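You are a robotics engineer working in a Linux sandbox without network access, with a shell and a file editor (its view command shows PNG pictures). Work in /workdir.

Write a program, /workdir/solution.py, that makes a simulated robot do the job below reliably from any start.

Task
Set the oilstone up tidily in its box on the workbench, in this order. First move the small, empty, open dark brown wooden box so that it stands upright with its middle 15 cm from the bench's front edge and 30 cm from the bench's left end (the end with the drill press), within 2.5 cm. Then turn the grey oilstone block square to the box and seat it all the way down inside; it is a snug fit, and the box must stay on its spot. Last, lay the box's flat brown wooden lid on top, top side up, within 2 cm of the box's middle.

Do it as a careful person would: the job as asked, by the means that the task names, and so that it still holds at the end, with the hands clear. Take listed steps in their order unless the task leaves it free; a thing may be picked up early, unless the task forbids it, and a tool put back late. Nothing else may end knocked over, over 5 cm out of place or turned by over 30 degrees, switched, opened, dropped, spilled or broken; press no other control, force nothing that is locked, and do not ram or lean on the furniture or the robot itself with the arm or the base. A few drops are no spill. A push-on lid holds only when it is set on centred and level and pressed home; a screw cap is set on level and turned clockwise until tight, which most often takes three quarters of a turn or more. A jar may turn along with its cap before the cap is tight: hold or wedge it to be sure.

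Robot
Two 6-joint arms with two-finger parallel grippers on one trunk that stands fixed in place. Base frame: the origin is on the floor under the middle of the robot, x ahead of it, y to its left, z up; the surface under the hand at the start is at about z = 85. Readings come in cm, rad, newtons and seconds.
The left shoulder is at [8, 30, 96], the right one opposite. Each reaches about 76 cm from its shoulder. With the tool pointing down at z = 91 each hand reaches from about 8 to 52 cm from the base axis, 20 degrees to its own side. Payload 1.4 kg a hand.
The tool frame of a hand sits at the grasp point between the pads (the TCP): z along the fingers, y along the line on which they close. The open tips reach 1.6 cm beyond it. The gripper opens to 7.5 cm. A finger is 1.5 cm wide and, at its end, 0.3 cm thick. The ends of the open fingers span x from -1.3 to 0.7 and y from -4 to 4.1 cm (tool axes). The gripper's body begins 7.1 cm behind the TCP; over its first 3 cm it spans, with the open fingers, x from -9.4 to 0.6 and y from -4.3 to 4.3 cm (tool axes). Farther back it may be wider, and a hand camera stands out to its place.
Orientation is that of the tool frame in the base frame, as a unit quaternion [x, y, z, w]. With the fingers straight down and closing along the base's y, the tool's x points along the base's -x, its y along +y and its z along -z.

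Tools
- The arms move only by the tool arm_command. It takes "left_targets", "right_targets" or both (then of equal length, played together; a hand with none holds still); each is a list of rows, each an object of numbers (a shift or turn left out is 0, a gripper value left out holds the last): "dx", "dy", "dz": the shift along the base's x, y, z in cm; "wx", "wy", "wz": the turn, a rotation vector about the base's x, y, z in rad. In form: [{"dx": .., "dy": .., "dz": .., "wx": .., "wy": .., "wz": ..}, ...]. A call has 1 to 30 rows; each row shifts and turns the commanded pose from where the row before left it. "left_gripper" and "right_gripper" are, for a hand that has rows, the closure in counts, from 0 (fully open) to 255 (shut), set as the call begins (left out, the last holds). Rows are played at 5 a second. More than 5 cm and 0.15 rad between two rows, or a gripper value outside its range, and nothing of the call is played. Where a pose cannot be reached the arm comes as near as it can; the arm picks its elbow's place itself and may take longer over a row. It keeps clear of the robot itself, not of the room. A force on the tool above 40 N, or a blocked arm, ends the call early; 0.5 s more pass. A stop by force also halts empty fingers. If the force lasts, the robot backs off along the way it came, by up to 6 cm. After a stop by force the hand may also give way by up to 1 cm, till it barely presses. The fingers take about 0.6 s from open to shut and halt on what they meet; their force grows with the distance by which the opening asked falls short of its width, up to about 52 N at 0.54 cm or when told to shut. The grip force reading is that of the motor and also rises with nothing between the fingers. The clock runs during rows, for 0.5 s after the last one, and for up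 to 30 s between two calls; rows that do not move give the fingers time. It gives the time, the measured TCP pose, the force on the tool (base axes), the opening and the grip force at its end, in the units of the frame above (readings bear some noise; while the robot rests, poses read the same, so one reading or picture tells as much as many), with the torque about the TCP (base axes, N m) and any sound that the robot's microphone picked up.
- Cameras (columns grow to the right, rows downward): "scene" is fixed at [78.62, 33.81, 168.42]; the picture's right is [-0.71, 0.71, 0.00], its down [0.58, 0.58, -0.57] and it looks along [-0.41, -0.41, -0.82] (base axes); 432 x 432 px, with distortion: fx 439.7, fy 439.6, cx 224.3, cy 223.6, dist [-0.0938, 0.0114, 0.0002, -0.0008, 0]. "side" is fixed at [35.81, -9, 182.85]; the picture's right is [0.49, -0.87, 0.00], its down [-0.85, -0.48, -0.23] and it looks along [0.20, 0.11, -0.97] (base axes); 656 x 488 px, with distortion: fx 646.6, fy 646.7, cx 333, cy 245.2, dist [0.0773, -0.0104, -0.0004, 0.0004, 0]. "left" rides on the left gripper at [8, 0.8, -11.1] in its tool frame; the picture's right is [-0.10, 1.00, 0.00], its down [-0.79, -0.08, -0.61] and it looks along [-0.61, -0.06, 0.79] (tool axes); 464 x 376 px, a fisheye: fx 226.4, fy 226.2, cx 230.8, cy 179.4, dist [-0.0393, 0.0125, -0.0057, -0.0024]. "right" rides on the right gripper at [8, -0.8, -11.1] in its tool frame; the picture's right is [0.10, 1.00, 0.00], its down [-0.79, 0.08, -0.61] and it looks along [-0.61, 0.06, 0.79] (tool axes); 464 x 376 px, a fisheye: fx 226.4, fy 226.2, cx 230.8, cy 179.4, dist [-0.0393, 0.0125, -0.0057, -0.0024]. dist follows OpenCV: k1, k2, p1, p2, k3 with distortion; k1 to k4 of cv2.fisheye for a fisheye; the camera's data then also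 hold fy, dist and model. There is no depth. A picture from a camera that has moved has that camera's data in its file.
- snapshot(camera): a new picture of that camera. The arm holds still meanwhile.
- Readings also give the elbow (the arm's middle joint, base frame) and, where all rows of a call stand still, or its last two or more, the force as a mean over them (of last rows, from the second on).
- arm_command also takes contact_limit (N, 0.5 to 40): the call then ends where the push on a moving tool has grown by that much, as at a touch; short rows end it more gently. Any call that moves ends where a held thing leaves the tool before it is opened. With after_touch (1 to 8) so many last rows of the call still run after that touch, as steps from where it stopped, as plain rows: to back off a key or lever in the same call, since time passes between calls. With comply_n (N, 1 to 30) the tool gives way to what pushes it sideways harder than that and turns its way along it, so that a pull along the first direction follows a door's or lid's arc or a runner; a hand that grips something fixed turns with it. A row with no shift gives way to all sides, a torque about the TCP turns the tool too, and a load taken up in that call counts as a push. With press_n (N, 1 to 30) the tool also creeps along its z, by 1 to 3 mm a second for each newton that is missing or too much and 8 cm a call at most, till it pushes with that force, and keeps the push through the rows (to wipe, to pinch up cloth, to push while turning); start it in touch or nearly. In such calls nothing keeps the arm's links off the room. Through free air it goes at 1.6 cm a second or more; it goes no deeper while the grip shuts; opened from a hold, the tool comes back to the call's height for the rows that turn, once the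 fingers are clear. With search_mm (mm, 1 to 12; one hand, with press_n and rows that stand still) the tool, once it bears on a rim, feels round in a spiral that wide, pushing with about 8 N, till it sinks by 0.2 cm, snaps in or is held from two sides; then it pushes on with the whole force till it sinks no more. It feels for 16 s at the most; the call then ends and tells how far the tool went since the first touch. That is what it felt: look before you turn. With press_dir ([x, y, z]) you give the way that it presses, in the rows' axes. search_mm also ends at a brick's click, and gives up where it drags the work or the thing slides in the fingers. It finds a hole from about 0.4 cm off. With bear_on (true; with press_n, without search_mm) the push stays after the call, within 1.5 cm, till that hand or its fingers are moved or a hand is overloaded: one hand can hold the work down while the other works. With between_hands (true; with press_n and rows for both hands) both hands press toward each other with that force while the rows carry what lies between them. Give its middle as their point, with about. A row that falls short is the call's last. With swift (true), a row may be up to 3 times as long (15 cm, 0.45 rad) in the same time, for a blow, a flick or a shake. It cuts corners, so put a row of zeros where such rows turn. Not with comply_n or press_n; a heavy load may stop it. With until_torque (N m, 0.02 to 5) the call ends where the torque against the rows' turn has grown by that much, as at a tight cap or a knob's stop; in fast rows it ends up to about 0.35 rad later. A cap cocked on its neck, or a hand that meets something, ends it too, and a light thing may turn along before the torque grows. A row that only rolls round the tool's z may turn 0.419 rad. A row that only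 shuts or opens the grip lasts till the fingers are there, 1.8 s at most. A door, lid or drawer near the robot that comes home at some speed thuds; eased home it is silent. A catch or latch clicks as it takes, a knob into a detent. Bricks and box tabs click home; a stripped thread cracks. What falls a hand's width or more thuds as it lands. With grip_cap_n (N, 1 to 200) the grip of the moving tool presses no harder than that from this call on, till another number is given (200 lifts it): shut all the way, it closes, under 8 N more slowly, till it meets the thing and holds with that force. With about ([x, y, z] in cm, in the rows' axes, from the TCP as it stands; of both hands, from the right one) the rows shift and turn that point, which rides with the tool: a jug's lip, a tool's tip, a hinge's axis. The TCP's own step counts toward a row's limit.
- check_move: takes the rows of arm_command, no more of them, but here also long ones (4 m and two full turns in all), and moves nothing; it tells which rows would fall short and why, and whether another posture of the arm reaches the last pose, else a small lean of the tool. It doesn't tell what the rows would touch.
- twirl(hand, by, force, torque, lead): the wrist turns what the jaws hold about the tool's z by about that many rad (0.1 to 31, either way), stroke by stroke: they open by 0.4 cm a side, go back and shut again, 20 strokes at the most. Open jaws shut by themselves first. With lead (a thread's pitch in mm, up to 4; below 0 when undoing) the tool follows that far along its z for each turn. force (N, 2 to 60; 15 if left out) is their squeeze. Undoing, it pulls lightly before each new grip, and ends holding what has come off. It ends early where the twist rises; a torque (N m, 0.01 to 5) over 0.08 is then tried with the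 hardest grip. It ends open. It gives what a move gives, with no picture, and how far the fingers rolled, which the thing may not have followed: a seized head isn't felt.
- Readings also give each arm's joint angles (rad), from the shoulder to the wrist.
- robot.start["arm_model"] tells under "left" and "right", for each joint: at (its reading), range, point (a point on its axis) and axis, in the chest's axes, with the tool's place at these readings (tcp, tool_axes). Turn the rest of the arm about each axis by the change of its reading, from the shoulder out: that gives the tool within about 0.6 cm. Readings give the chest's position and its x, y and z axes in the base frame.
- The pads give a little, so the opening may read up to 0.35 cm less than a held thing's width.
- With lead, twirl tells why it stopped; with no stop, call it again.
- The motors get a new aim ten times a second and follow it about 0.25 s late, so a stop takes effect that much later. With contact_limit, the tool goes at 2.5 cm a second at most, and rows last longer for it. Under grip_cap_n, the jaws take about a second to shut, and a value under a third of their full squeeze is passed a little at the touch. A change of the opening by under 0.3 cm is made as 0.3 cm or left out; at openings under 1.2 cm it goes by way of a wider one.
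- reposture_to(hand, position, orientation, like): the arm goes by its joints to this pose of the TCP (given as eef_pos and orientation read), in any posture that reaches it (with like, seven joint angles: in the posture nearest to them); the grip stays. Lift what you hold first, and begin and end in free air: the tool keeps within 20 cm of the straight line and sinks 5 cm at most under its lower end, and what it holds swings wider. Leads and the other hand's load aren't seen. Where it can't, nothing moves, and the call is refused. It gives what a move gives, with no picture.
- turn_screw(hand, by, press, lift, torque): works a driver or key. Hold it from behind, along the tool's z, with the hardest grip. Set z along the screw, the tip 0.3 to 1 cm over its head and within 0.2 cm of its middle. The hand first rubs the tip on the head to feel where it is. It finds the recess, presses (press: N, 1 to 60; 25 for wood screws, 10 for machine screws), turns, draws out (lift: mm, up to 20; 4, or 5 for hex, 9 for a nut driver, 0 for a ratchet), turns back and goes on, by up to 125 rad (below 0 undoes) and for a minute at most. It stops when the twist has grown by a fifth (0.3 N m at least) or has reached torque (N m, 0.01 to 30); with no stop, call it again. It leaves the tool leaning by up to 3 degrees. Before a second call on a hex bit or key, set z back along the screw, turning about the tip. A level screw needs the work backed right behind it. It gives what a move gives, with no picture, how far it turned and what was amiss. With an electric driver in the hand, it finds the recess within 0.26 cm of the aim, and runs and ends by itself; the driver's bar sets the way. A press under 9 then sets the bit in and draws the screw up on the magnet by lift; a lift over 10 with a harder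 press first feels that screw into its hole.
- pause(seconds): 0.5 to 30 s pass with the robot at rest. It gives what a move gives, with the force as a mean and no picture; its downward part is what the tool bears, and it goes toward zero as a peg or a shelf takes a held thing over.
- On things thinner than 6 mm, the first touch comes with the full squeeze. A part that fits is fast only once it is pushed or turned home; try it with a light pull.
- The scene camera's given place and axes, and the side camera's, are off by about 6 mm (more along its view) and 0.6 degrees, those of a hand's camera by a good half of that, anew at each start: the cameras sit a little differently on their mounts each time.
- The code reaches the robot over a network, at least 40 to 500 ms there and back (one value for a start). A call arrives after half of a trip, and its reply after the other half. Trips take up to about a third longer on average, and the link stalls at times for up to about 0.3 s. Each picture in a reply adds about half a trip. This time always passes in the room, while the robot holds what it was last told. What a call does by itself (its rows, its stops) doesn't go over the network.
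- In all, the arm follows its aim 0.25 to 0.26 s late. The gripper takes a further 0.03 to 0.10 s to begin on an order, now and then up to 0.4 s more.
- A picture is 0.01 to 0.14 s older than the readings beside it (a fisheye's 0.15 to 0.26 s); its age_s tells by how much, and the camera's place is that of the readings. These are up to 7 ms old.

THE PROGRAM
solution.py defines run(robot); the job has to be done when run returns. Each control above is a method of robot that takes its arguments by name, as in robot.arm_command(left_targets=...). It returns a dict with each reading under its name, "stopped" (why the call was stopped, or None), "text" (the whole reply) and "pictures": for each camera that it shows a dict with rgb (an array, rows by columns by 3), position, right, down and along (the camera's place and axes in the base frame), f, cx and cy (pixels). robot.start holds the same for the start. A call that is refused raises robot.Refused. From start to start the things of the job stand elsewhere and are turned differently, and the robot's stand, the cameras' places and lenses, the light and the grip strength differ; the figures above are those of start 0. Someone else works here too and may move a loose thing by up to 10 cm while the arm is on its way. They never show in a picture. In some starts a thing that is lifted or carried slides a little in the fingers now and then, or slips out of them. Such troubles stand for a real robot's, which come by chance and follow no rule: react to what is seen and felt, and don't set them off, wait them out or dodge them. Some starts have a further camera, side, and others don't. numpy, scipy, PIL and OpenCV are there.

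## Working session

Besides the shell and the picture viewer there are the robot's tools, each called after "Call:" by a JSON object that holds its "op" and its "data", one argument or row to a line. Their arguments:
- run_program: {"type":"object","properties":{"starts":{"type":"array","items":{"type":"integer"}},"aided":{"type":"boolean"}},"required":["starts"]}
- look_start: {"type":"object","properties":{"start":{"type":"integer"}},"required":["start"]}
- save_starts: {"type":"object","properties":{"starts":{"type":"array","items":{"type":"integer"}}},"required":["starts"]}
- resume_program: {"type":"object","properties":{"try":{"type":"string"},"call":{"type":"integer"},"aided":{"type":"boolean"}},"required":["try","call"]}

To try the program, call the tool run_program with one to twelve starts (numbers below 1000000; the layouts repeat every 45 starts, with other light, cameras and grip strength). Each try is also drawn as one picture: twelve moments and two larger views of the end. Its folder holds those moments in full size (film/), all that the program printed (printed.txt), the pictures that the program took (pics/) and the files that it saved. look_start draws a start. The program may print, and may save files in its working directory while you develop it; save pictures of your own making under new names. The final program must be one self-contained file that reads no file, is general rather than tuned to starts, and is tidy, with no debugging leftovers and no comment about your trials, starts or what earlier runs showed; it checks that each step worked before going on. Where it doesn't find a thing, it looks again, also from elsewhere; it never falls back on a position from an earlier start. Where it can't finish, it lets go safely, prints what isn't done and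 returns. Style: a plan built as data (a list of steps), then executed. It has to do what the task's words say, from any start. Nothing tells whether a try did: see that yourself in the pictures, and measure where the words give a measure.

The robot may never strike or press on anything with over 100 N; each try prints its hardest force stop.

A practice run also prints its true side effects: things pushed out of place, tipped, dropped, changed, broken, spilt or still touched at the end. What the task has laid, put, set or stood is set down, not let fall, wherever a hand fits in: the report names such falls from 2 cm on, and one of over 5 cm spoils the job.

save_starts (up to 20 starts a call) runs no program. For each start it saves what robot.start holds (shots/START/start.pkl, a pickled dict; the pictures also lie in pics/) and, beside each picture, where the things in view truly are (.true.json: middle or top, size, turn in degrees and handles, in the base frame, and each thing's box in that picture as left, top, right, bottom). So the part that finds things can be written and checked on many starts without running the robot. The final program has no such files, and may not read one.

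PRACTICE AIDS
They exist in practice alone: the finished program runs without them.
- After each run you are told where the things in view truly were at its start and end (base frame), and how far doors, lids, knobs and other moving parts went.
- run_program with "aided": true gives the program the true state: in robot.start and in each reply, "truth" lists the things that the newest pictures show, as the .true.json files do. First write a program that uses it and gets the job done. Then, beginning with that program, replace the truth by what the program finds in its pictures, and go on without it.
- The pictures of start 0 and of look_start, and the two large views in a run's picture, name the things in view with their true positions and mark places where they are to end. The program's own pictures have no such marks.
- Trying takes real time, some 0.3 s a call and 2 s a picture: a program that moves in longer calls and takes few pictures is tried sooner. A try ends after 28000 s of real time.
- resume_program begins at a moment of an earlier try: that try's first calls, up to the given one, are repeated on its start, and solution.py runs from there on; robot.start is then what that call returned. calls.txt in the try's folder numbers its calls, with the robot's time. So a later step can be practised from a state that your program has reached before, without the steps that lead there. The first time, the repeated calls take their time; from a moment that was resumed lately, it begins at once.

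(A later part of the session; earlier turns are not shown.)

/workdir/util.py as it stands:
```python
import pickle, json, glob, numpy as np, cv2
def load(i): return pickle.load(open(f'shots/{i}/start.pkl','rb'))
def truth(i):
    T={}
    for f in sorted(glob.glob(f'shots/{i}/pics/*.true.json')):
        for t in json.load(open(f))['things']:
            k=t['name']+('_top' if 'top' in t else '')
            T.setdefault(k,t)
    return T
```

Call:
{"op": "run_program", "data": {
  "starts": [0],
  "aided": true
}}

```text
start 0: the program ran to its end; ended at 55 s after 54 calls; force stops 0; side effects: none; picture: runs/003_start0/film.png
truly, at the start (base frame, cm): oilstone box middle [57.0, -1.3, 86.3], turned -60.0 degrees; workbench left end top [53.0, 11.0, 85.0], turned -90.0 degrees; oilstone middle [52.0, 29.7, 86.3], turned 140.0 degrees; oilstone box top [57.0, -1.3, 85.5], turned -60.0 degrees; oilstone box lid middle [49.7, -28.5, 85.5], turned -69.0 degrees; raw lid casting middle [68.0, -26.5, 85.7], turned -90.0 degrees; lid blank middle [68.0, -36.0, 85.5], turned -90.0 degrees; lid blank middle [69.5, -31.5, 85.5], turned -90.0 degrees; raw lid casting middle [69.5, -22.5, 85.7], turned -90.0 degrees; needle file middle [66.7, -46.5, 85.1], turned -86.0 degrees; mixing cup middle [71.0, -17.5, 87.4], turned -90.0 degrees; safety goggles middle [75.0, 20.0, 88.7], turned -75.0 degrees; stirring stick middle [75.0, -26.5, 85.1], turned -82.0 degrees; silicone lid mould middle [73.0, -45.0, 86.6], turned -90.0 degrees; kitchen scale tare button middle [69.5, -7.5, 86.9], slid to -0.0 (shut 0.0, open 0.2); part-a resin bottle middle [81.5, -35.0, 90.6], turned -80.0 degrees
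truly, at the end (base frame, cm): oilstone box middle [57.0, -1.3, 86.3], turned -60.0 degrees; workbench left end top [53.0, 11.0, 85.0], turned -90.0 degrees; oilstone middle [52.0, 29.7, 86.3], turned 140.0 degrees; oilstone box top [57.0, -1.3, 85.5], turned -60.0 degrees; oilstone box lid middle [49.7, -28.5, 85.5], turned -69.0 degrees; safety goggles middle [75.0, 20.0, 88.7], turned -75.0 degrees; raw lid casting middle [68.0, -26.5, 85.7], turned -90.0 degrees; lid blank middle [68.0, -36.0, 85.5], turned -90.0 degrees; lid blank middle [69.5, -31.5, 85.5], turned -90.0 degrees; raw lid casting middle [69.5, -22.5, 85.7], turned -90.0 degrees; needle file middle [66.7, -46.5, 85.1], turned -86.0 degrees; mixing cup middle [71.0, -17.5, 87.4], turned -90.0 degrees; drill press switch middle [90.1, 23.0, 104.2], turned to -24.0 degrees (shut -24.0, open 24.0); stirring stick middle [75.0, -26.5, 85.1], turned -82.0 degrees; kitchen scale middle [76.5, -3.0, 85.9], turned -90.0 degrees; kitchen scale tare button middle [69.5, -7.5, 86.9], slid to -0.0 (shut 0.0, open 0.2)
truly, parts that move: kitchen scale tare button slides from 0 (shut) to 2 (open) mm: -0 at the start, -0 to -0 on the way, -0 at the end; drill press switch turns from -24 (shut) to 24 (open) degrees: -24 at the start, -24 to -24 on the way, -24 at the end
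0.5 -0.8 -0.3] F [-13.8, 5.2, -2.3] 7.51 []
step0-1 20.4 None err [0.14 0.07 0.23] [-0.2 -0.3 -0.3] F [4.0, -2.0, 1.0] 7.51 []
step0-1 21.4 None err [-0.09  0.17 -0.91] [ 0.4  1.  -0.3] F [9.8, -4.1, 2.2] 7.51 []
step0-1 22.4 None err [-0.04  0.21 -0.86] [ 0.4  0.8 -0.3] F [9.4, -3.9, 1.5] 7.51 []
step0-1 23.5 None err [-0.01  0.25 -0.9 ] [ 0.3  0.8 -0.3] F [10.3, -5.2, 0.3] 7.51 []
step0-1 24.5 None err [ 0.03  0.21 -0.83] [ 0.3  0.8 -0.3] F [9.5, -3.6, 1.3] 7.51 []
step11 25.5 None err [-0.09  0.15 -0.92] [ 0.4  0.8 -0.3] F [7.9, -3.0, 1.6] 7.51 []
step11 26.5 None err [-0.18  0.14 -0.92] [ 0.4  0.9 -0.2] F [9.3, -5.1, 1.0] 7.51 []
step11 27.6 None err [-0.14  0.08 -0.95] [ 0.4  0.9 -0.2] F [6.7, -3.3, -0.2] 7.51 []
step11 28.6 None err [-0.08 -0.03 -0.87] [ 0.4  0.9 -0.2] F [14.1, -6.3, 1.0] 7.51 []
step11 29.6 None err [-0.15 -0.07 -0.91] [ 0.4  0.9 -0.1] F [10.2, -6.0, 1.9] 7.51 []
step1-1 30.6 None err [-0.2   0.03 -0.96] [ 0.5  1.  -0.1] F [-0.5, 0.5, -1.5] 7.51 []
step1-1 31.7 None err [-0.25  0.14 -0.95] [ 0.5  1.  -0.2] F [-2.9, 1.7, -3.0] 7.51 []
step1-1 32.7 None err [-0.21  0.15 -0.77] [ 0.2  0.7 -0.3] F [-1.3, 0.8, -1.2] 7.51 []
step1-1 33.7 None err [ 0.    0.09 -0.03] [-0.1 -0.1 -0.3] F [-13.4, 6.4, -2.3] 7.51 []
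step1-1 34.7 None err [0.15 0.16 0.53] [-0.3 -0.7 -0.3] F [-4.8, 3.6, -0.3] 7.51 []
step21 35.8 None err [0.17 0.14 0.54] [-0.5 -0.8 -0.3] F [-9.0, 4.7, -2.0] 7.51 []
step21 36.9 None err [0.1  0.16 0.36] [-0.4 -0.6 -0.3] F [-11.5, 5.7, -3.1] 7.51 []
step21 37.9 None err [0.15 0.13 0.61] [-0.4 -0.8 -0.5] F [-8.2, 4.1, -2.0] 7.51 []
step21 38.9 None err [0.15 0.13 0.47] [-0.4 -0.8 -0.5] F [-4.6, 3.1, -0.4] 7.51 []
step21 40.0 None err [0.15 0.14 0.49] [-0.5 -0.8 -0.3] F [-7.4, 4.2, -2.5] 7.51 []
step2-1 41.0 None err [0.17 0.13 0.65] [-0.5 -0.8 -0.3] F [-3.5, 3.1, -1.5] 7.51 []
step2-1 42.1 None err [0.02 0.17 0.04] [-0.  -0.  -0.3] F [-7.1, 4.0, -1.1] 7.51 []
step2-1 43.2 None err [0.07 0.14 0.19] [-0.1 -0.1 -0.3] F [4.2, -1.3, 2.4] 7.51 []
step2-1 44.2 None err [-0.01  0.23 -0.37] [ 0.2  0.4 -0.4] F [-4.7, 1.5, -1.8] 7.51 []
step2-1 45.3 None err [ 0.01  0.17 -0.48] [ 0.2  0.3 -0.3] F [-2.0, 1.9, -0.1] 7.51 []
hover 48.8 None err [-0.09 -0.16 -1.01] [-0.3  1.1 -0. ] F [-2.5, -0.9, -3.6] 7.51 []
hover 50.5 None err [0.15 0.06 0.48] [ 0.2 -0.8  0.2] F [-5.2, 0.0, -0.6] 7.51 []
shut 52.9 None err [0.18 0.08 0.22] [ 0.  -0.6  0.1] F [1.1, -0.1, 2.0] 0.0 []
shut 53.9 None err [0.17 0.08 0.21] [ 0.1 -0.6  0.3] F [1.6, -0.2, 2.5] 0.0 []
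```

```bash
cd /workdir; ls runs/003_start0 runs/003_start0/*/; head -75 runs/003_start0/printed.txt | cut -c1-400; head -8 runs/003_start0/calls.txt | cut -c1-300
```

```text
runs/003_start0:
calls.txt
film
film.png
log.pkl
pics
printed.txt
solution.py

runs/003_start0/film/:
00_0s.png
01_3s.png
02_7s.png
03_10s.png
04_15s.png
05_20s.png
06_31s.png
07_36s.png
08_41s.png
09_49s.png
10_51s.png
11_55s.png

runs/003_start0/pics/:
000_left.json
000_left.png
000_right.json
000_right.png
000_scene.json
000_scene.png
000_side.json
000_side.png
003_scene.json
003_scene.png
005_left.json
005_left.png
006_scene.json
006_scene.png
007_side.json
007_side.png
009_left.json
009_left.png
010_scene.json
010_scene.png
011_side.json
011_side.png
052_left.json
052_left.png
055_left.json
055_left.png
057_left.json
057_left.png
058_scene.json
058_scene.png
061_left.json
061_left.png
/workdir/runs/003_start0 ['.link', 'solution.py', 'printed.txt', 'pics']
up 1.5 None err [ 0.    0.07 -0.45] [ 0.1  0.8 -0.1] F [0.3, 1.0, -2.3] 7.51 []
clock: 1.5
left_eef_pos: [36.0, 30.07, 97.55]
left_orientation: [0.001, 1.0, 0.001, -0.007]
left_contact_force: [0.3, 1.0, -2.3]
left_ft_torque: [0.01, -0.05, -0.05]
left_opening: 7.51
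left_gripper_force: 0.1
left_joint angles: [0.0, 0.288, 0.0, 1.515, 1.353, 1.573, -0.003]
left_elbow: [15.51, 29.99, 121.3]
right_eef_pos: [39.69, -29.96, 88.46]
right_orientation: [-0.004, 1.0, -0.004, 0.0]
right_contact_force: [0.9, -1.3, -0.2]
right_ft_torque: [0.01, -0.02, 0.03]
right_opening: 7.51
right_gripper_force: 0.1
right_joint angles: [0.005, 0.468, 0.0, 1.628, 1.047, 1.578, -0.003]
right_elbow: [19.9, -29.9, 119.61]
left joints allow a turn about the tool's z of: [2.094, -2.094]
chest position: [0.0, -0.02, 96.0]
chest axes: [[1.0, 0.0, 0.0], [0.0, 1.0, 0.0], [0.0, 0.0, 1.0]]
up 3.1 None err [-0.22  0.06 -0.54] [-0.3  1.   0.3] F [0.5, 0.1, -2.5] 7.51 []
taken
hover 6.6 None err [-0.09  0.55  0.33] [ 0.2 -0.1  0.6] F [-6.9, 2.6, -1.1] 7.51 []
hover 9.4 None err [0.06 0.37 0.39] [-0.3 -0.4 -0.3] F [-11.6, 6.7, -3.4] 7.51 []
left hand would fall short: row 1 (row 1: the arm is stretched; short by 8.5 cm and 0.0 rad; no clear posture reaches the last pose from here)
zero 12.2 None err [0.17 0.28 0.73] [-0.6 -1.  -0.3] F [-7.4, 3.9, -2.8] 7.51 []
zero 13.2 None err [0.17 0.27 0.73] [-0.6 -1.  -0.3] F [-8.0, 4.5, -2.4] 7.51 []
zero 14.2 None err [0.17 0.27 0.73] [-0.6 -1.  -0.3] F [-6.7, 4.2, -1.1] 7.51 []
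step01 15.3 None err [0.14 0.24 0.67] [-0.4 -0.8 -0.5] F [-12.7, 6.1, -2.8] 7.51 []
step01 16.3 None err [0.15 0.14 0.63] [-0.4 -0.8 -0.5] F [-8.9, 4.5, -2.4] 7.51 []
step01 17.3 None err [0.07 0.14 0.6 ] [-0.4 -0.8 -0.5] F [-9.1, 4.7, -2.5] 7.51 []
step01 18.4 None err [0.13 0.08 0.54] [-0.5 -0.8 -0.3] F [-11.1, 5.3, -3.2] 7.51 []
step01 19.4 None err [0.15 0.08 0.64] [-0.5 -0.8 -0.3] F [-13.8, 5.2, -2.3] 7.51 []
step0-1 20.4 None err [0.14 0.07 0.23] [-0.2 -0.3 -0.3] F [4.0, -2.0, 1.0] 7.51 []
step0-1 21.4 None err [-0.09  0.17 -0.91] [ 0.4  1.  -0.3] F [9.8, -4.1, 2.2] 7.51 []
step0-1 22.4 None err [-0.04  0.21 -0.86] [ 0.4  0.8 -0.3] F [9.4, -3.9, 1.5] 7.51 []
step0-1 23.5 None err [-0.01  0.25 -0.9 ] [ 0.3  0.8 -0.3] F [10.3, -5.2, 0.3] 7.51 []
step0-1 24.5 None err [ 0.03  0.21 -0.83] [ 0.3  0.8 -0.3] F [9.5, -3.6, 1.3] 7.51 []
step11 25.5 None err [-0.09  0.15 -0.92] [ 0.4  0.8 -0.3] F [7.9, -3.0, 1.6] 7.51 []
step11 26.5 None err [-0.18  0.14 -0.92] [ 0.4  0.9 -0.2] F [9.3, -5.1, 1.0] 7.51 []
step11 27.6 None err [-0.14  0.08 -0.95] [ 0.4  0.9 -0.2] F [6.7, -3.3, -0.2] 7.51 []
step11 28.6 None err [-0.08 -0.03 -0.87] [ 0.4  0.9 -0.2] F [14.1, -6.3, 1.0] 7.51 []
step11 29.6 None err [-0.15 -0.07 -0.91] [ 0.4  0.9 -0.1] F [10.2, -6.0, 1.9] 7.51 []
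step1-1 30.6 None err [-0.2   0.03 -0.96] [ 0.5  1.  -0.1] F [-0.5, 0.5, -1.5] 7.51 []
step1-1 31.7 None err [-0.25  0.14 -0.95] [ 0.5  1.  -0.2] F [-2.9, 1.7, -3.0] 7.51 []
step1-1 32.7 None err [-0.21  0.15 -0.77] [ 0.2  0.7 -0.3] F [-1.3, 0.8, -1.2] 7.51 []
step1-1 33.7 None err [ 0.    0.09 -0.03] [-0.1 -0.1 -0.3] F [-13.4, 6.4, -2.3] 7.51 []
step1-1 34.7 None err [0.15 0.16 0.53] [-0.3 -0.7 -0.3] F [-4.8, 3.6, -0.3] 7.51 []
step21 35.8 None err [0.17 0.14 0.54] [-0.5 -0.8 -0.3] F [-9.0, 4.7, -2.0] 7.51 []
step21 36.9 None err [0.1  0.16 0.36] [-0.4 -0.6 -0.3] F [-11.5, 5.7, -3.1] 7.51 []
step21 37.9 None err [0.15 0.13 0.61] [-0.4 -0.8 -0.5] F [-8.2, 4.1, -2.0] 7.51 []
step21 38.9 None err [0.15 0.13 0.47] [-0.4 -0.8 -0.5] F [-4.6, 3.1, -0.4] 7.51 []
step21 40.0 None err [0.15 0.14 0.49] [-0.5 -0.8 -0.3] F [-7.4, 4.2, -2.5] 7.51 []
step2-1 41.0 None err [0.17 0.13 0.65] [-0.5 -0.8 -0.3] F [-3.5, 3.1, -1.5] 7.51 []
step2-1 42.1 None err [0.02 0.17 0.04] [-0.  -0.  -0.3] F [-7.1, 4.0, -1.1] 7.51 []
step2-1 43.2 None err [0.07 0.14 0.19] [-0.1 -0.1 -0.3] F [4.2, -1.3, 2.4] 7.51 []
step2-1 44.2 None err [-0.01  0.23 -0.37] [ 0.2  0.4 -0.4] F [-4.7, 1.5, -1.8] 7.51 []
step2-1 45.3 None err [ 0.01  0.17 -0.48] [ 0.2  0.3 -0.3] F [-2.0, 1.9, -0.1] 7.51 []
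hover 48.8 None err [-0.09 -0.16 -1.01] [-0.3  1.1 -0. ] F [-2.5, -0.9, -3.6] 7.51 []
hover 50.5 None err [0.15 0.06 0.48] [ 0.2 -0.8  0.2] F [-5.2, 0.0, -0.6] 7.51 []
shut 52.9 None err [0.18 0.08 0.22] [ 0.  -0.6  0.1] F [1.1, -0.1, 2.0] 0.0 []
shut 53.9 None err [0.17 0.08 0.21] [ 0.1 -0.6  0.3] F [1.6, -0.2, 2.5] 0.0 []
1 1.5 s arm_command
2 3.1 s arm_command
3 3.4 s snapshot
4 6.6 s arm_command
5 6.9 s snapshot
6 7.4 s snapshot
7 7.8 s snapshot
8 9.4 s arm_command
```

View /workdir/runs/003_start0/film.png

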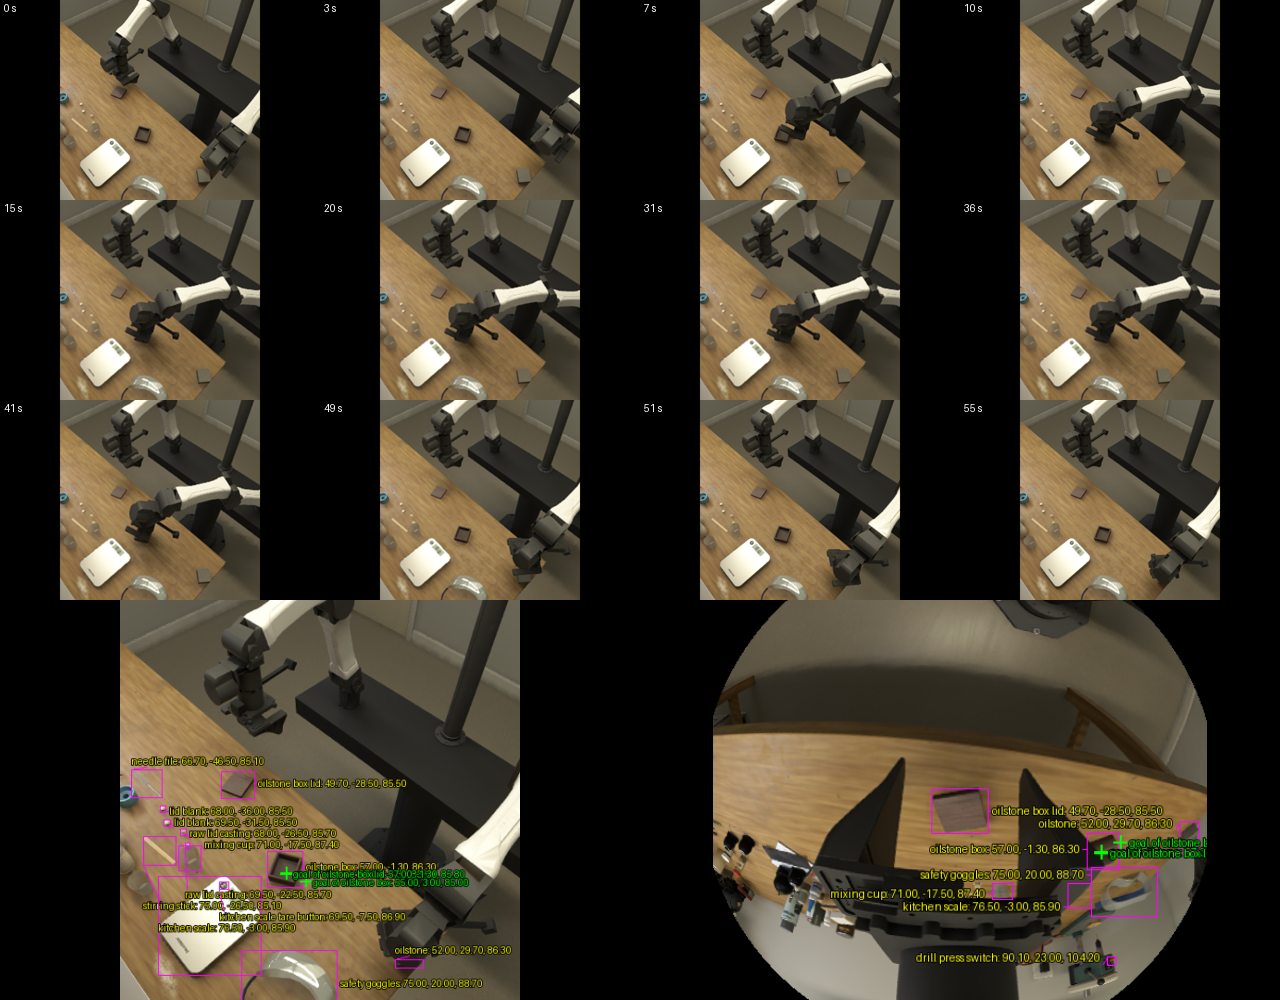

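```bash
cd /workdir; python3 -c "
import cv2,numpy as np
d='runs/003_start0/pics/'
ims=[cv2.resize(cv2.imread(d+f+'.png'),None,fx=1.4,fy=1.4,interpolation=cv2.INTER_CUBIC) for f in ['005_left','009_left','052_left','055_left','057_left','061_left']]
cv2.imwrite('v/a.png',np.vstack([np.hstack(ims[:3]),np.hstack(ims[3:])]))
a=cv2.imread(d+'010_scene.png')[170:380,110:330]; b=cv2.imread(d+'011_side.png')[130:340,220:440]; c=cv2.imread(d+'000_scene.png')[40:250,40:260]
cv2.imwrite('v/b.png',cv2.resize(np.hstack([a,b,c]),None,fx=2.8,fy=2.8,interpolation=cv2.INTER_CUBIC))
"
```

```text
(no output)
```

View /workdir/v/a.png

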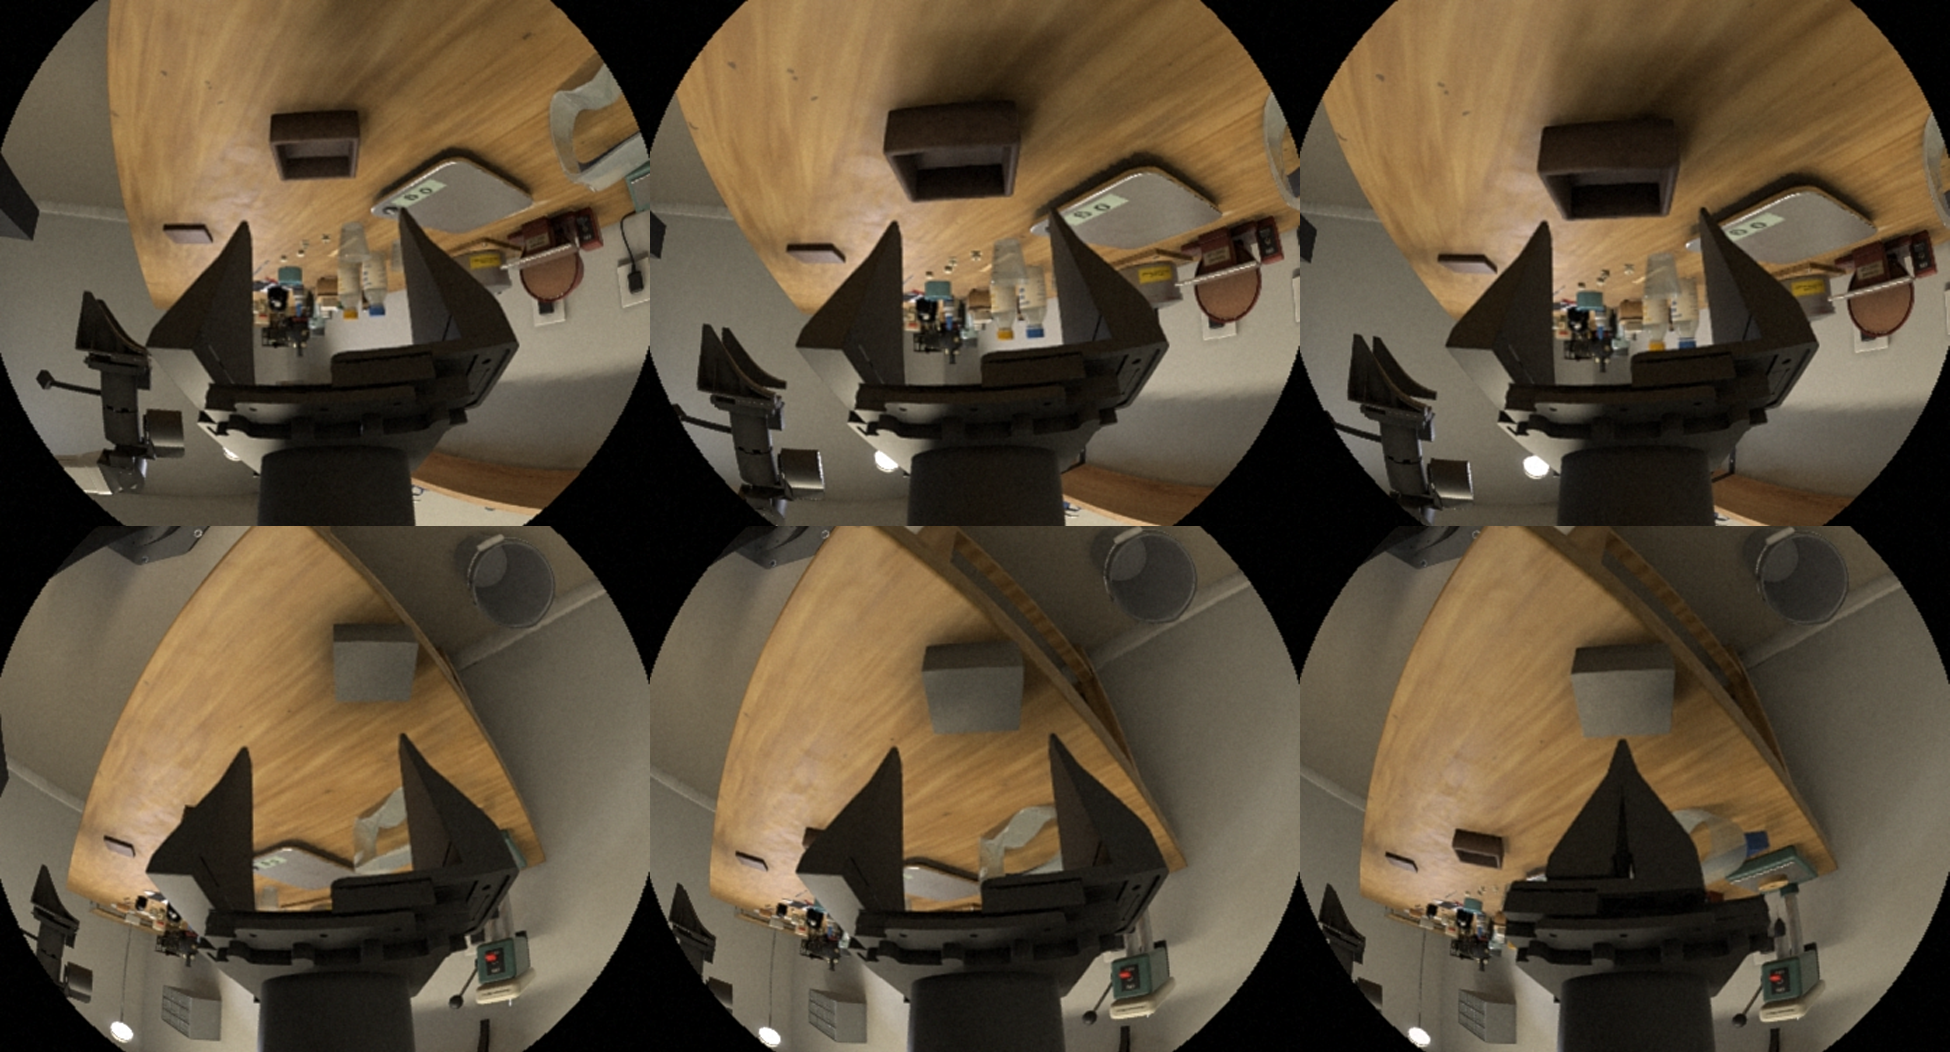

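View /workdir/v/b.png

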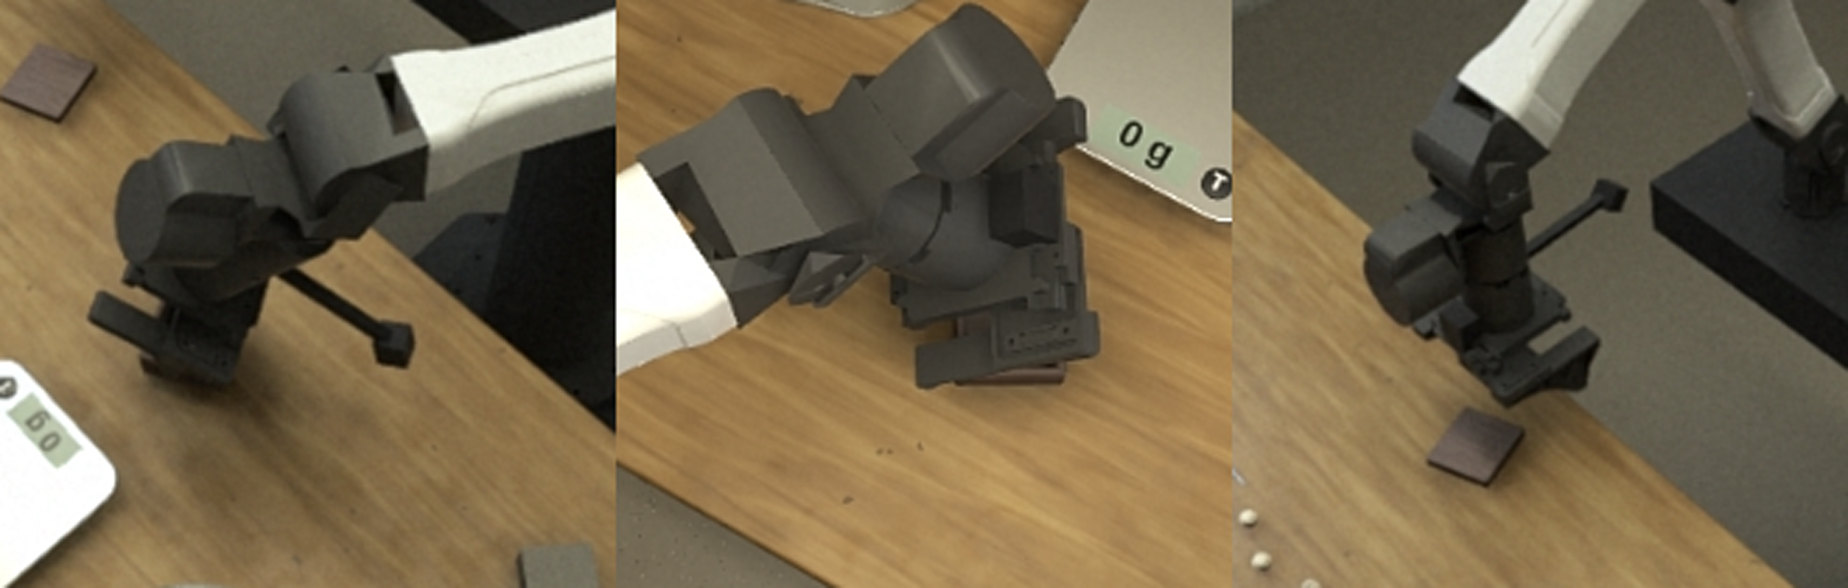

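```bash
cd /workdir; python3 -c "
from util import *; from kin import *
import re
np.set_printoptions(precision=3,suppress=True,linewidth=200)
L=pickle.load(open('runs/003_start0/log.pkl','rb')); s=load(0); k=Kin(s['arm_model']['left'])
errs=[l for l in open('runs/003_start0/printed.txt') if ' err [' in l]
i=0
for tag,r in L:
    if 'left_eef_pos' not in r or r['pictures']:
        if i<5: print(tag,list(r.keys()))
        continue
    l=errs[i]; i+=1
    e,w=[np.array(x.split(),float) for x in re.findall(r'\[([^\]]*)\]',l)[:2]]
    q=np.array(r['left_joint angles'])[IDX]; p,R=k.fk(q)
    pm=np.array(r['left_eef_pos']); Rm=Rot.from_quat(r['left_orientation']).as_matrix()
    qm,_=k.ik(pm,Rm,q)
    qc,_=k.ik(pm-e,Rot.from_rotvec(-np.radians(w)).as_matrix()@Rm,q)
    print(tag.ljust(8),'fkerr',p-pm,'q',q,'lag mrad',np.round((qm-qc)*1000))
"

```

```text
up       fkerr [-0.028 -0.021 -0.003] q [ 0.     0.288  1.515  1.353  1.573 -0.003] lag mrad [-1. 13.  4. -3.  2. -3.]
up       fkerr [-0.038 -0.011 -0.003] q [ 0.     0.288  1.515  1.353  1.573 -0.003] lag mrad [-5.  8. 15. -5. -5.  0.]
scene ['stopped', 'text', 'taken', 'truth', 'pictures']
hover    fkerr [ 0.025  0.03  -0.005] q [ 0.415  0.703  0.993  0.848  1.19  -0.504] lag mrad [ -7. -17.  15.   2.   5.   1.]
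h97 ['stopped', 'text', 'taken', 'truth', 'pictures']
h97 ['stopped', 'text', 'taken', 'truth', 'pictures']
h97 ['stopped', 'text', 'taken', 'truth', 'pictures']
hover    fkerr [-0.028 -0.004 -0.011] q [ 0.478  0.976  0.712  0.829  1.213 -0.461] lag mrad [ -8. -19.  24. -10.  -9. -10.]
h92 ['stopped', 'text', 'taken', 'truth', 'pictures']
h92 ['stopped', 'text', 'taken', 'truth', 'pictures']
h92 ['stopped', 'text', 'taken', 'truth', 'pictures']
zero     fkerr [-0.017  0.023 -0.073] q [ 0.478  0.977  0.702  0.831  1.213 -0.461] lag mrad [ -7. -26.  28. -19.  -8. -10.]
zero     fkerr [-0.017  0.033 -0.073] q [ 0.478  0.977  0.702  0.831  1.213 -0.461] lag mrad [ -7. -26.  28. -19.  -8. -10.]
zero     fkerr [-0.017  0.033 -0.073] q [ 0.478  0.977  0.702  0.831  1.213 -0.461] lag mrad [ -7. -26.  28. -19.  -8. -10.]
step01   fkerr [ 0.027 -0.022 -0.015] q [ 0.478  0.993  0.672  0.845  1.213 -0.461] lag mrad [ -6. -16.   9.  -4.  -9. -13.]
step01   fkerr [ 0.022 -0.002  0.018] q [ 0.478  1.009  0.642  0.859  1.213 -0.461] lag mrad [ -5. -12.   4.  -3.  -8. -12.]
step01   fkerr [ 0.007 -0.03  -0.051] q [ 0.478  1.018  0.628  0.866  1.213 -0.461] lag mrad [ -4. -21.  21. -12.  -7. -11.]
step01   fkerr [ 0.037  0.041 -0.052] q [ 0.476  1.04   0.588  0.885  1.213 -0.461] lag mrad [ -3. -19.  22. -17.  -6.  -7.]
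step01   fkerr [-0.01  -0.022  0.033] q [ 0.476  1.049  0.565  0.895  1.213 -0.461] lag mrad [ -4. -16.  11. -10.  -6.  -7.]
step0-1  fkerr [ 0.051  0.038 -0.009] q [ 0.476  1.056  0.565  0.899  1.213 -0.461] lag mrad [ -3.   2. -12.   5.  -5.  -7.]
step0-1  fkerr [-0.029  0.041 -0.107] q [ 0.478  1.058  0.599  0.892  1.213 -0.461] lag mrad [-3. 18. -5.  8. -6. -6.]
step0-1  fkerr [0.02  0.019 0.07 ] q [ 0.478  1.042  0.623  0.878  1.213 -0.459] lag mrad [-4. 14.  1.  3. -5. -8.]
step0-1  fkerr [-0.022 -0.071  0.033] q [ 0.48   1.03   0.649  0.864  1.213 -0.459] lag mrad [-5. 13.  5. -1. -7. -8.]
step0-1  fkerr [ 0.011  0.045 -0.038] q [ 0.48   1.018  0.672  0.852  1.215 -0.459] lag mrad [-5. 18. -7.  7. -7. -8.]
step11   fkerr [-0.013  0.03  -0.027] q [ 0.48   1.009  0.691  0.845  1.215 -0.459] lag mrad [-2. 12.  7. -1. -4. -7.]
step11   fkerr [0.039 0.044 0.027] q [ 0.478  0.998  0.71   0.836  1.215 -0.459] lag mrad [-1.  8. 14. -4. -4. -4.]
step11   fkerr [ 0.004 -0.048  0.007] q [ 0.478  0.998  0.712  0.834  1.215 -0.459] lag mrad [-1. 13.  7. -1. -3. -3.]
step11   fkerr [-0.009 -0.016 -0.009] q [ 0.476  0.997  0.712  0.834  1.213 -0.459] lag mrad [  1.  21. -12.   9.  -2.  -2.]
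step11   fkerr [-0.03  -0.012 -0.017] q [ 0.475  0.991  0.724  0.831  1.213 -0.459] lag mrad [ 2. 17. -2.  2. -1.  1.]
step1-1  fkerr [-0.018  0.027 -0.037] q [ 0.476  0.99   0.728  0.829  1.215 -0.459] lag mrad [ 1. 14.  5.  1. -1. -1.]
step1-1  fkerr [ 0.032  0.067 -0.047] q [ 0.476  0.99   0.728  0.829  1.215 -0.459] lag mrad [-1.  6. 18. -3. -3. -3.]
step1-1  fkerr [ 0.017  0.061 -0.051] q [ 0.478  0.99   0.723  0.829  1.215 -0.459] lag mrad [ -2.  -2.  30. -13.  -6.  -5.]
step1-1  fkerr [0.024 0.024 0.055] q [ 0.48   0.986  0.705  0.831  1.215 -0.459] lag mrad [-2. -5. 11. -6. -5. -6.]
step1-1  fkerr [0.009 0.026 0.026] q [ 0.48   0.986  0.688  0.838  1.215 -0.457] lag mrad [ -4. -11.   5.  -4.  -5.  -9.]
step21   fkerr [ 0.001  0.048 -0.003] q [ 0.48   0.988  0.679  0.845  1.215 -0.459] lag mrad [ -5. -15.  13. -12.  -7.  -8.]
step21   fkerr [ 0.031  0.04  -0.049] q [ 0.48   0.99   0.677  0.848  1.215 -0.457] lag mrad [ -5. -16.  20. -14.  -7.  -8.]
step21   fkerr [ 0.02   0.05  -0.054] q [ 0.48   0.991  0.661  0.859  1.215 -0.457] lag mrad [ -4. -12.   3.  -3.  -8. -12.]
step21   fkerr [ 0.024  0.056 -0.039] q [ 0.48   0.991  0.66   0.86   1.215 -0.459] lag mrad [ -4. -13.  12. -10.  -8. -12.]
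step21   fkerr [-0.036 -0.065 -0.03 ] q [ 0.482  0.997  0.641  0.874  1.215 -0.457] lag mrad [ -5. -17.  20. -16.  -7.  -8.]
step2-1  fkerr [-0.036 -0.066  0.024] q [ 0.482  0.998  0.637  0.876  1.215 -0.457] lag mrad [ -5. -13.   5.  -6.  -7.  -8.]
step2-1  fkerr [-0.016 -0.038 -0.056] q [ 0.482  1.004  0.653  0.869  1.215 -0.457] lag mrad [-4. -2.  1.  3. -5. -8.]
step2-1  fkerr [ 0.003 -0.044  0.036] q [ 0.482  1.004  0.651  0.867  1.215 -0.457] lag mrad [-4.  1. -8.  8. -6. -7.]
step2-1  fkerr [-0.025 -0.078  0.07 ] q [ 0.482  1.005  0.672  0.855  1.215 -0.457] lag mrad [ -5.   6.   0.   5.  -7. -10.]
step2-1  fkerr [-0.032 -0.024  0.04 ] q [ 0.482  1.007  0.679  0.848  1.215 -0.457] lag mrad [-3.  5.  7. -3. -4. -8.]
hover    fkerr [0.02  0.051 0.04 ] q [ 0.031  0.56   1.173  1.148  1.353 -0.635] lag mrad [  1.  13.  17. -12.  -5.   3.]
hover    fkerr [-0.001  0.022  0.03 ] q [-0.016  0.623  1.216  1.018  1.349 -0.681] lag mrad [ 0. -9. -2. -3.  4.  3.]
shut     fkerr [-0.008 -0.032 -0.01 ] q [-0.016  0.63   1.216  1.016  1.347 -0.681] lag mrad [-2. -4. -1. -5. -0.  0.]
shut     fkerr [ 0.002 -0.032 -0.   ] q [-0.016  0.63   1.216  1.016  1.347 -0.681] lag mrad [-1. -5.  0. -7.  3.  4.]
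```

```bash
cd /workdir; python3 -c "
import cv2,numpy as np
d='runs/003_start0/pics/'
def g(f,x,y): 
    im=cv2.imread(d+f+'.png')[y:y+110,x:x+140]
    return cv2.resize((255*(im/255.)**0.6).astype(np.uint8),None,fx=5,fy=5,interpolation=cv2.INTER_NEAREST)
cv2.imwrite('v/a.png',np.vstack([np.hstack([g('005_left',155,55),g('009_left',150,60)]),np.hstack([g('057_left',160,70),g('061_left',160,70)])]))
"
```

```text
(no output)
```

View /workdir/v/a.png

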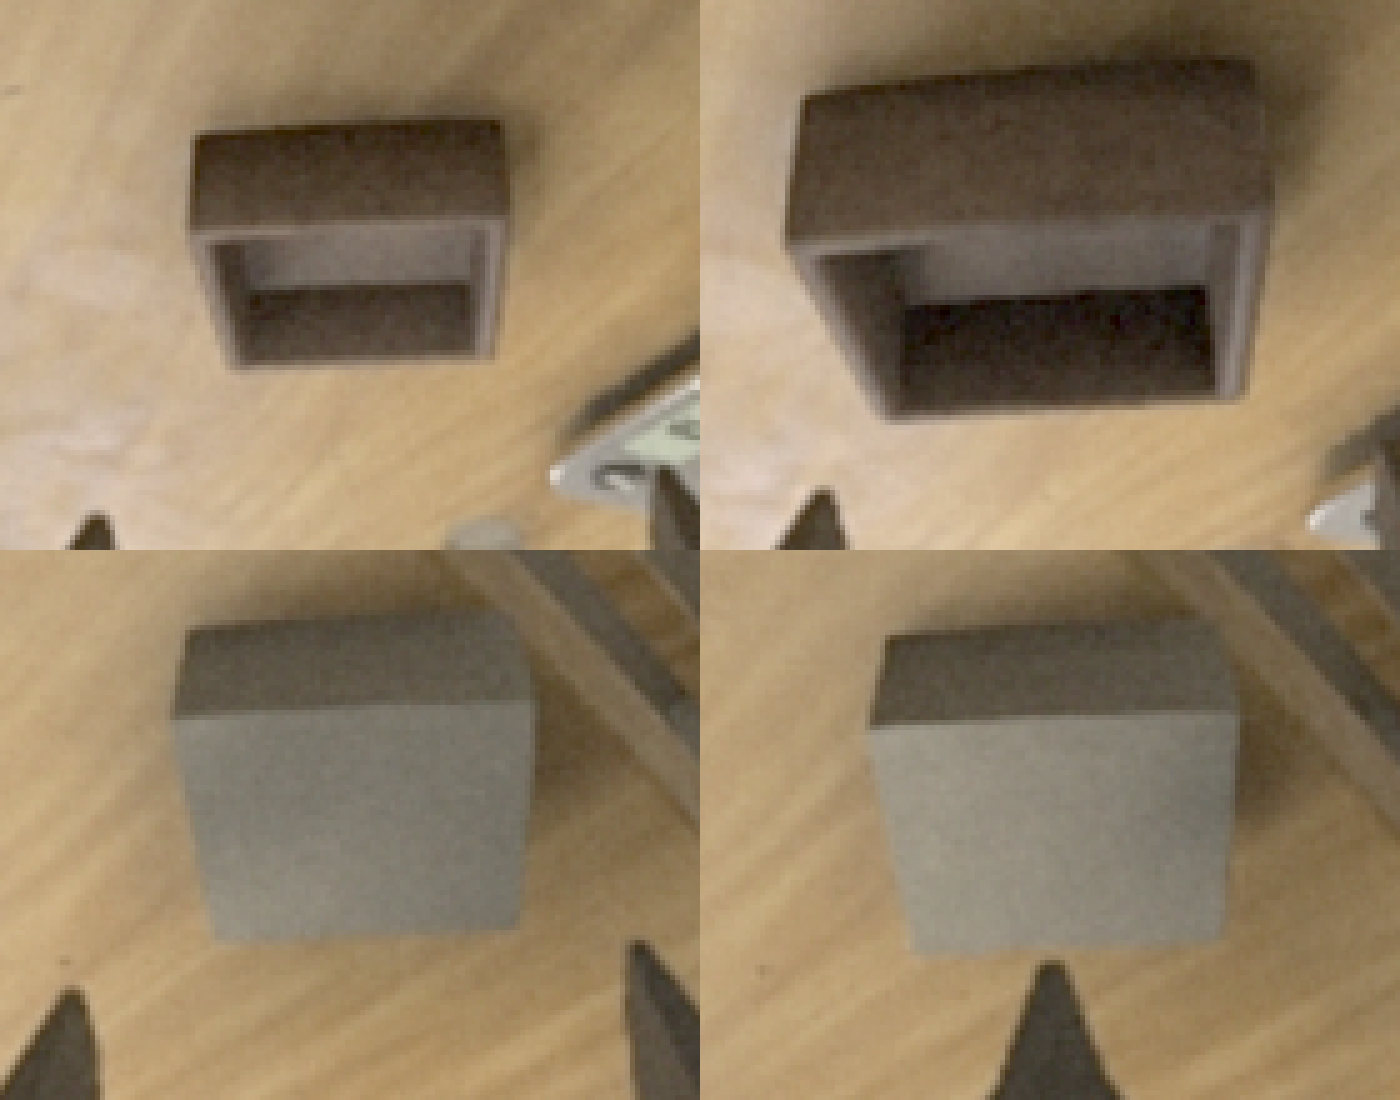

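```bash
cd /workdir
mkdir -p src; cat > src/a_head.py <<'E'
"""Set the oilstone up in its box: the box onto its spot, the stone into the box, the lid on top.

The fixed cameras give a rough map of the bench. Near a part, its wire model is fitted to the picture
of the hand's camera, which gives the part's place and also how far the hand truly leans and sags.
Lengths are in cm and angles in rad, in the robot's base frame.
"""
from collections import namedtuple
from itertools import product

import cv2
import numpy as np
from scipy import ndimage
from scipy.spatial.transform import Rotation

DEG = np.pi / 180
BENCH_Z = 85.0
FROM_FRONT, FROM_LEFT = 15.0, 30.0
SIZE = {"box": (6.0, 6.4, 2.7), "stone": (4.8, 5.2, 2.6), "lid": (6.1, 6.5, 1.1)}
WALL = 0.5
HANDS = ("left", "right")
UP = np.array([0.0, 0.0, 1.0])


class Setback(Exception):
    """A step went wrong in a way that a fresh look and another attempt may put right."""


# ---------------------------------------------------------------- poses

def rotation(vector):
    return Rotation.from_rotvec(vector).as_matrix()


def rotvec(matrix):
    return Rotation.from_matrix(matrix).as_rotvec()


def wrap(angle, period=2 * np.pi):
    return (angle + period / 2) % period - period / 2


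class Pose:
    """A rigid placement. A part's frame lies in the middle of its underside, x along its short side."""

    def __init__(self, p=(0, 0, 0), R=None):
        self.p = np.array(p, float)
        self.R = np.eye(3) if R is None else np.array(R, float)

    @staticmethod
    def flat(x, y, yaw, z=BENCH_Z):
        return Pose((x, y, z), rotation(yaw * UP))

    def __matmul__(self, other):
        return Pose(self.p + self.R @ other.p, self.R @ other.R)

    def inverse(self):
        return Pose(-self.R.T @ self.p, self.R.T)

    def apply(self, points):
        return np.asarray(points) @ self.R.T + self.p

    def moved(self, shift, turn=(0, 0, 0)):
        return Pose(self.p + shift, rotation(turn) @ self.R)

    def raised(self, height):
        return self.moved(height * UP)

    @property
    def xy(self):
        return self.p[:2]

    @property
    def yaw(self):
        return np.arctan2(self.R[1, 0] - self.R[0, 1], self.R[0, 0] + self.R[1, 1])

    @property
    def lean(self):
        return np.arccos(np.clip(self.R[2, 2], -1, 1))


def distance(a, b):
    return float(np.linalg.norm(np.asarray(a) - b))


E
cat > src/b_view.py <<'E'
# ---------------------------------------------------------------- pictures

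class View:
    """A picture with its camera's lens and pose."""

    def __init__(self, picture):
        axes = np.column_stack([picture["right"], picture["down"], picture["along"]])
        self.pose = Pose(picture["position"], Rotation.from_matrix(axes).as_matrix())
        self.focal = np.array([picture["f"], picture.get("fy", picture["f"])])
        self.centre = np.array([picture["cx"], picture["cy"]])
        self.dist = np.array(picture.get("dist", np.zeros(5)), float)
        self.fisheye = picture.get("model") == "fisheye"
        self.rgb = np.asarray(picture["rgb"], np.float32)
        self.covers = []
        self._gradients = {}

    def project(self, points):
        """Pixels of points, and whether they lie within the picture."""
        x, y, z = np.moveaxis((np.asarray(points) - self.pose.p) @ self.pose.R, -1, 0)
        k = self.dist
        if self.fisheye:
            r = np.hypot(x, y) + 1e-9
            angle = np.arctan2(r, z)
            a2 = np.minimum(angle, 1.2) ** 2
            scale = angle * (1 + a2 * (k[0] + a2 * (k[1] + a2 * (k[2] + a2 * k[3])))) / r
            u, v, ahead = x * scale, y * scale, angle < 1.04
        else:
            x, y = x / np.maximum(z, 1e-3), y / np.maximum(z, 1e-3)
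            r2 = np.minimum(x * x + y * y, 1.5)
            scale = 1 + r2 * (k[0] + r2 * (k[1] + r2 * k[4]))
            u = x * scale + 2 * k[2] * x * y + k[3] * (r2 + 2 * x * x)
            v = y * scale + 2 * k[3] * x * y + k[2] * (r2 + 2 * y * y)
            ahead = r2 < 1.5
        pixels = np.stack([u, v], -1) * self.focal + self.centre
        limit = np.array(self.rgb.shape[1::-1]) - 3
        return pixels, ahead & ((pixels > 2) & (pixels < limit)).all(-1)

    def colours(self, points):
        pixels, inside = self.project(points)
        return sample(self.rgb, pixels), inside

    def gradients(self, blur):
        """The slopes of brightness and of two hues across and down the picture, relative to the local brightness."""
        if blur not in self._gradients:
            mix = np.array([[0.3, 0.59, 0.11], [1.1, -0.2, -0.9], [0.9, -1.4, 0.5]], np.float32)
            image = self.rgb @ mix.T
            level = cv2.GaussianBlur(image[..., 0], (0, 0), 6)[..., None] + 20
            image = cv2.GaussianBlur(image, (0, 0), blur)
            self._gradients[blur] = [np.gradient(image, axis=a) / level for a in (1, 0)]
        return self._gradients[blur]


def sample(image, pixels):
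    """An image's values at any array of sub-pixel places."""
    flat = np.asarray(pixels, np.float32).reshape(-1, 2)
    padded = np.pad(flat, ((0, -len(flat) % 256), (0, 0))).reshape(-1, 256, 2)
    values = cv2.remap(image, padded, None, cv2.INTER_LINEAR, borderMode=cv2.BORDER_REPLICATE)
    return values.reshape(-1, image.shape[2])[:len(flat)].reshape(*np.shape(pixels)[:-1], -1)


E
cat > t1.py <<'E'
from util import *
exec(open('src/a_head.py').read()+open('src/b_view.py').read())
xs=np.arange(78,28,-0.25); ys=np.arange(50,-50,-0.25)
G=np.stack(list(np.meshgrid(xs,ys,indexing='ij'))+[np.full((len(xs),len(ys)),85.)],-1)
ims=[]
for i in range(30):
    s=load(i); T=truth(i)
    for cam in ('scene',):
        v=View(s['pictures'][cam]); c,ins=v.colours(G); c[~ins]=0
        im=c.astype(np.uint8)[:,:,::-1].copy(); b=T['workbench left end_top']['top']
        cv2.circle(im,(int((50-b[1]-22)*4),int((78-b[0]+13)*4)),3,(0,0,255),1)
        cv2.putText(im,str(i),(360,20),0,0.6,(0,255,255),2); ims.append(im)
cv2.imwrite('v/a.png',np.vstack([np.hstack(ims[r*4:r*4+4]) for r in range(7)]))
out={}
for i in range(30):
    s=load(i); T=truth(i)
    for cam in ('scene','side'):
        v=View(s['pictures'][cam]); c,ins=v.colours(G)
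        L=np.log(c+4); m=ins&(G[...,0]>47)&(G[...,0]<66)&(abs(G[...,1])<28); w=np.median(L[m],0)
        out.setdefault('wood',[]).append([w[1],w[0]-w[2],w[0]-2*w[1]+w[2]])
        for n in ('oilstone box','oilstone','oilstone box lid'):
            if n not in T: continue
            p=np.array(T[n]['centre']); p[2]=T[n]['foot_top_z'][1]
            d=np.array([[a,b,0] for a in(-1,0,1) for b in (-1,0,1)])*.7
            cc,ii=v.colours(p+d); l=np.median(np.log(cc+4),0)-w
            if ii.all(): out.setdefault(n,[]).append([l[1],l[0]-l[2],l[0]-2*l[1]+l[2]])
for n,a in out.items(): print(n,len(a),'\n',np.round(np.percentile(a,[0,10,25,50,75,90,100],axis=0).T,2))
E
python3 t1.py
```

```text
wood 60 
 [[ 4.6   4.7   4.74  4.81  4.9   4.96  5.05]
 [ 0.51  0.61  0.64  0.7   0.75  0.77  0.85]
 [-0.33 -0.29 -0.27 -0.24 -0.22 -0.2  -0.15]]
oilstone box 60 
 [[-0.91 -0.58 -0.53 -0.5  -0.44 -0.37 -0.34]
 [-0.49 -0.43 -0.39 -0.35 -0.32 -0.3  -0.26]
 [ 0.1   0.16  0.18  0.2   0.23  0.25  0.28]]
oilstone 60 
 [[-0.82 -0.59 -0.11 -0.01  0.01  0.03  0.1 ]
 [-0.56 -0.54 -0.5  -0.48 -0.43 -0.4  -0.36]
 [ 0.05  0.08  0.09  0.11  0.14  0.15  0.17]]
oilstone box lid 60 
 [[-0.9  -0.45 -0.2  -0.15 -0.1  -0.04  0.19]
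 [-0.62 -0.47 -0.42 -0.38 -0.34 -0.32 -0.28]
 [ 0.16  0.19  0.22  0.23  0.27  0.29  0.32]]
```

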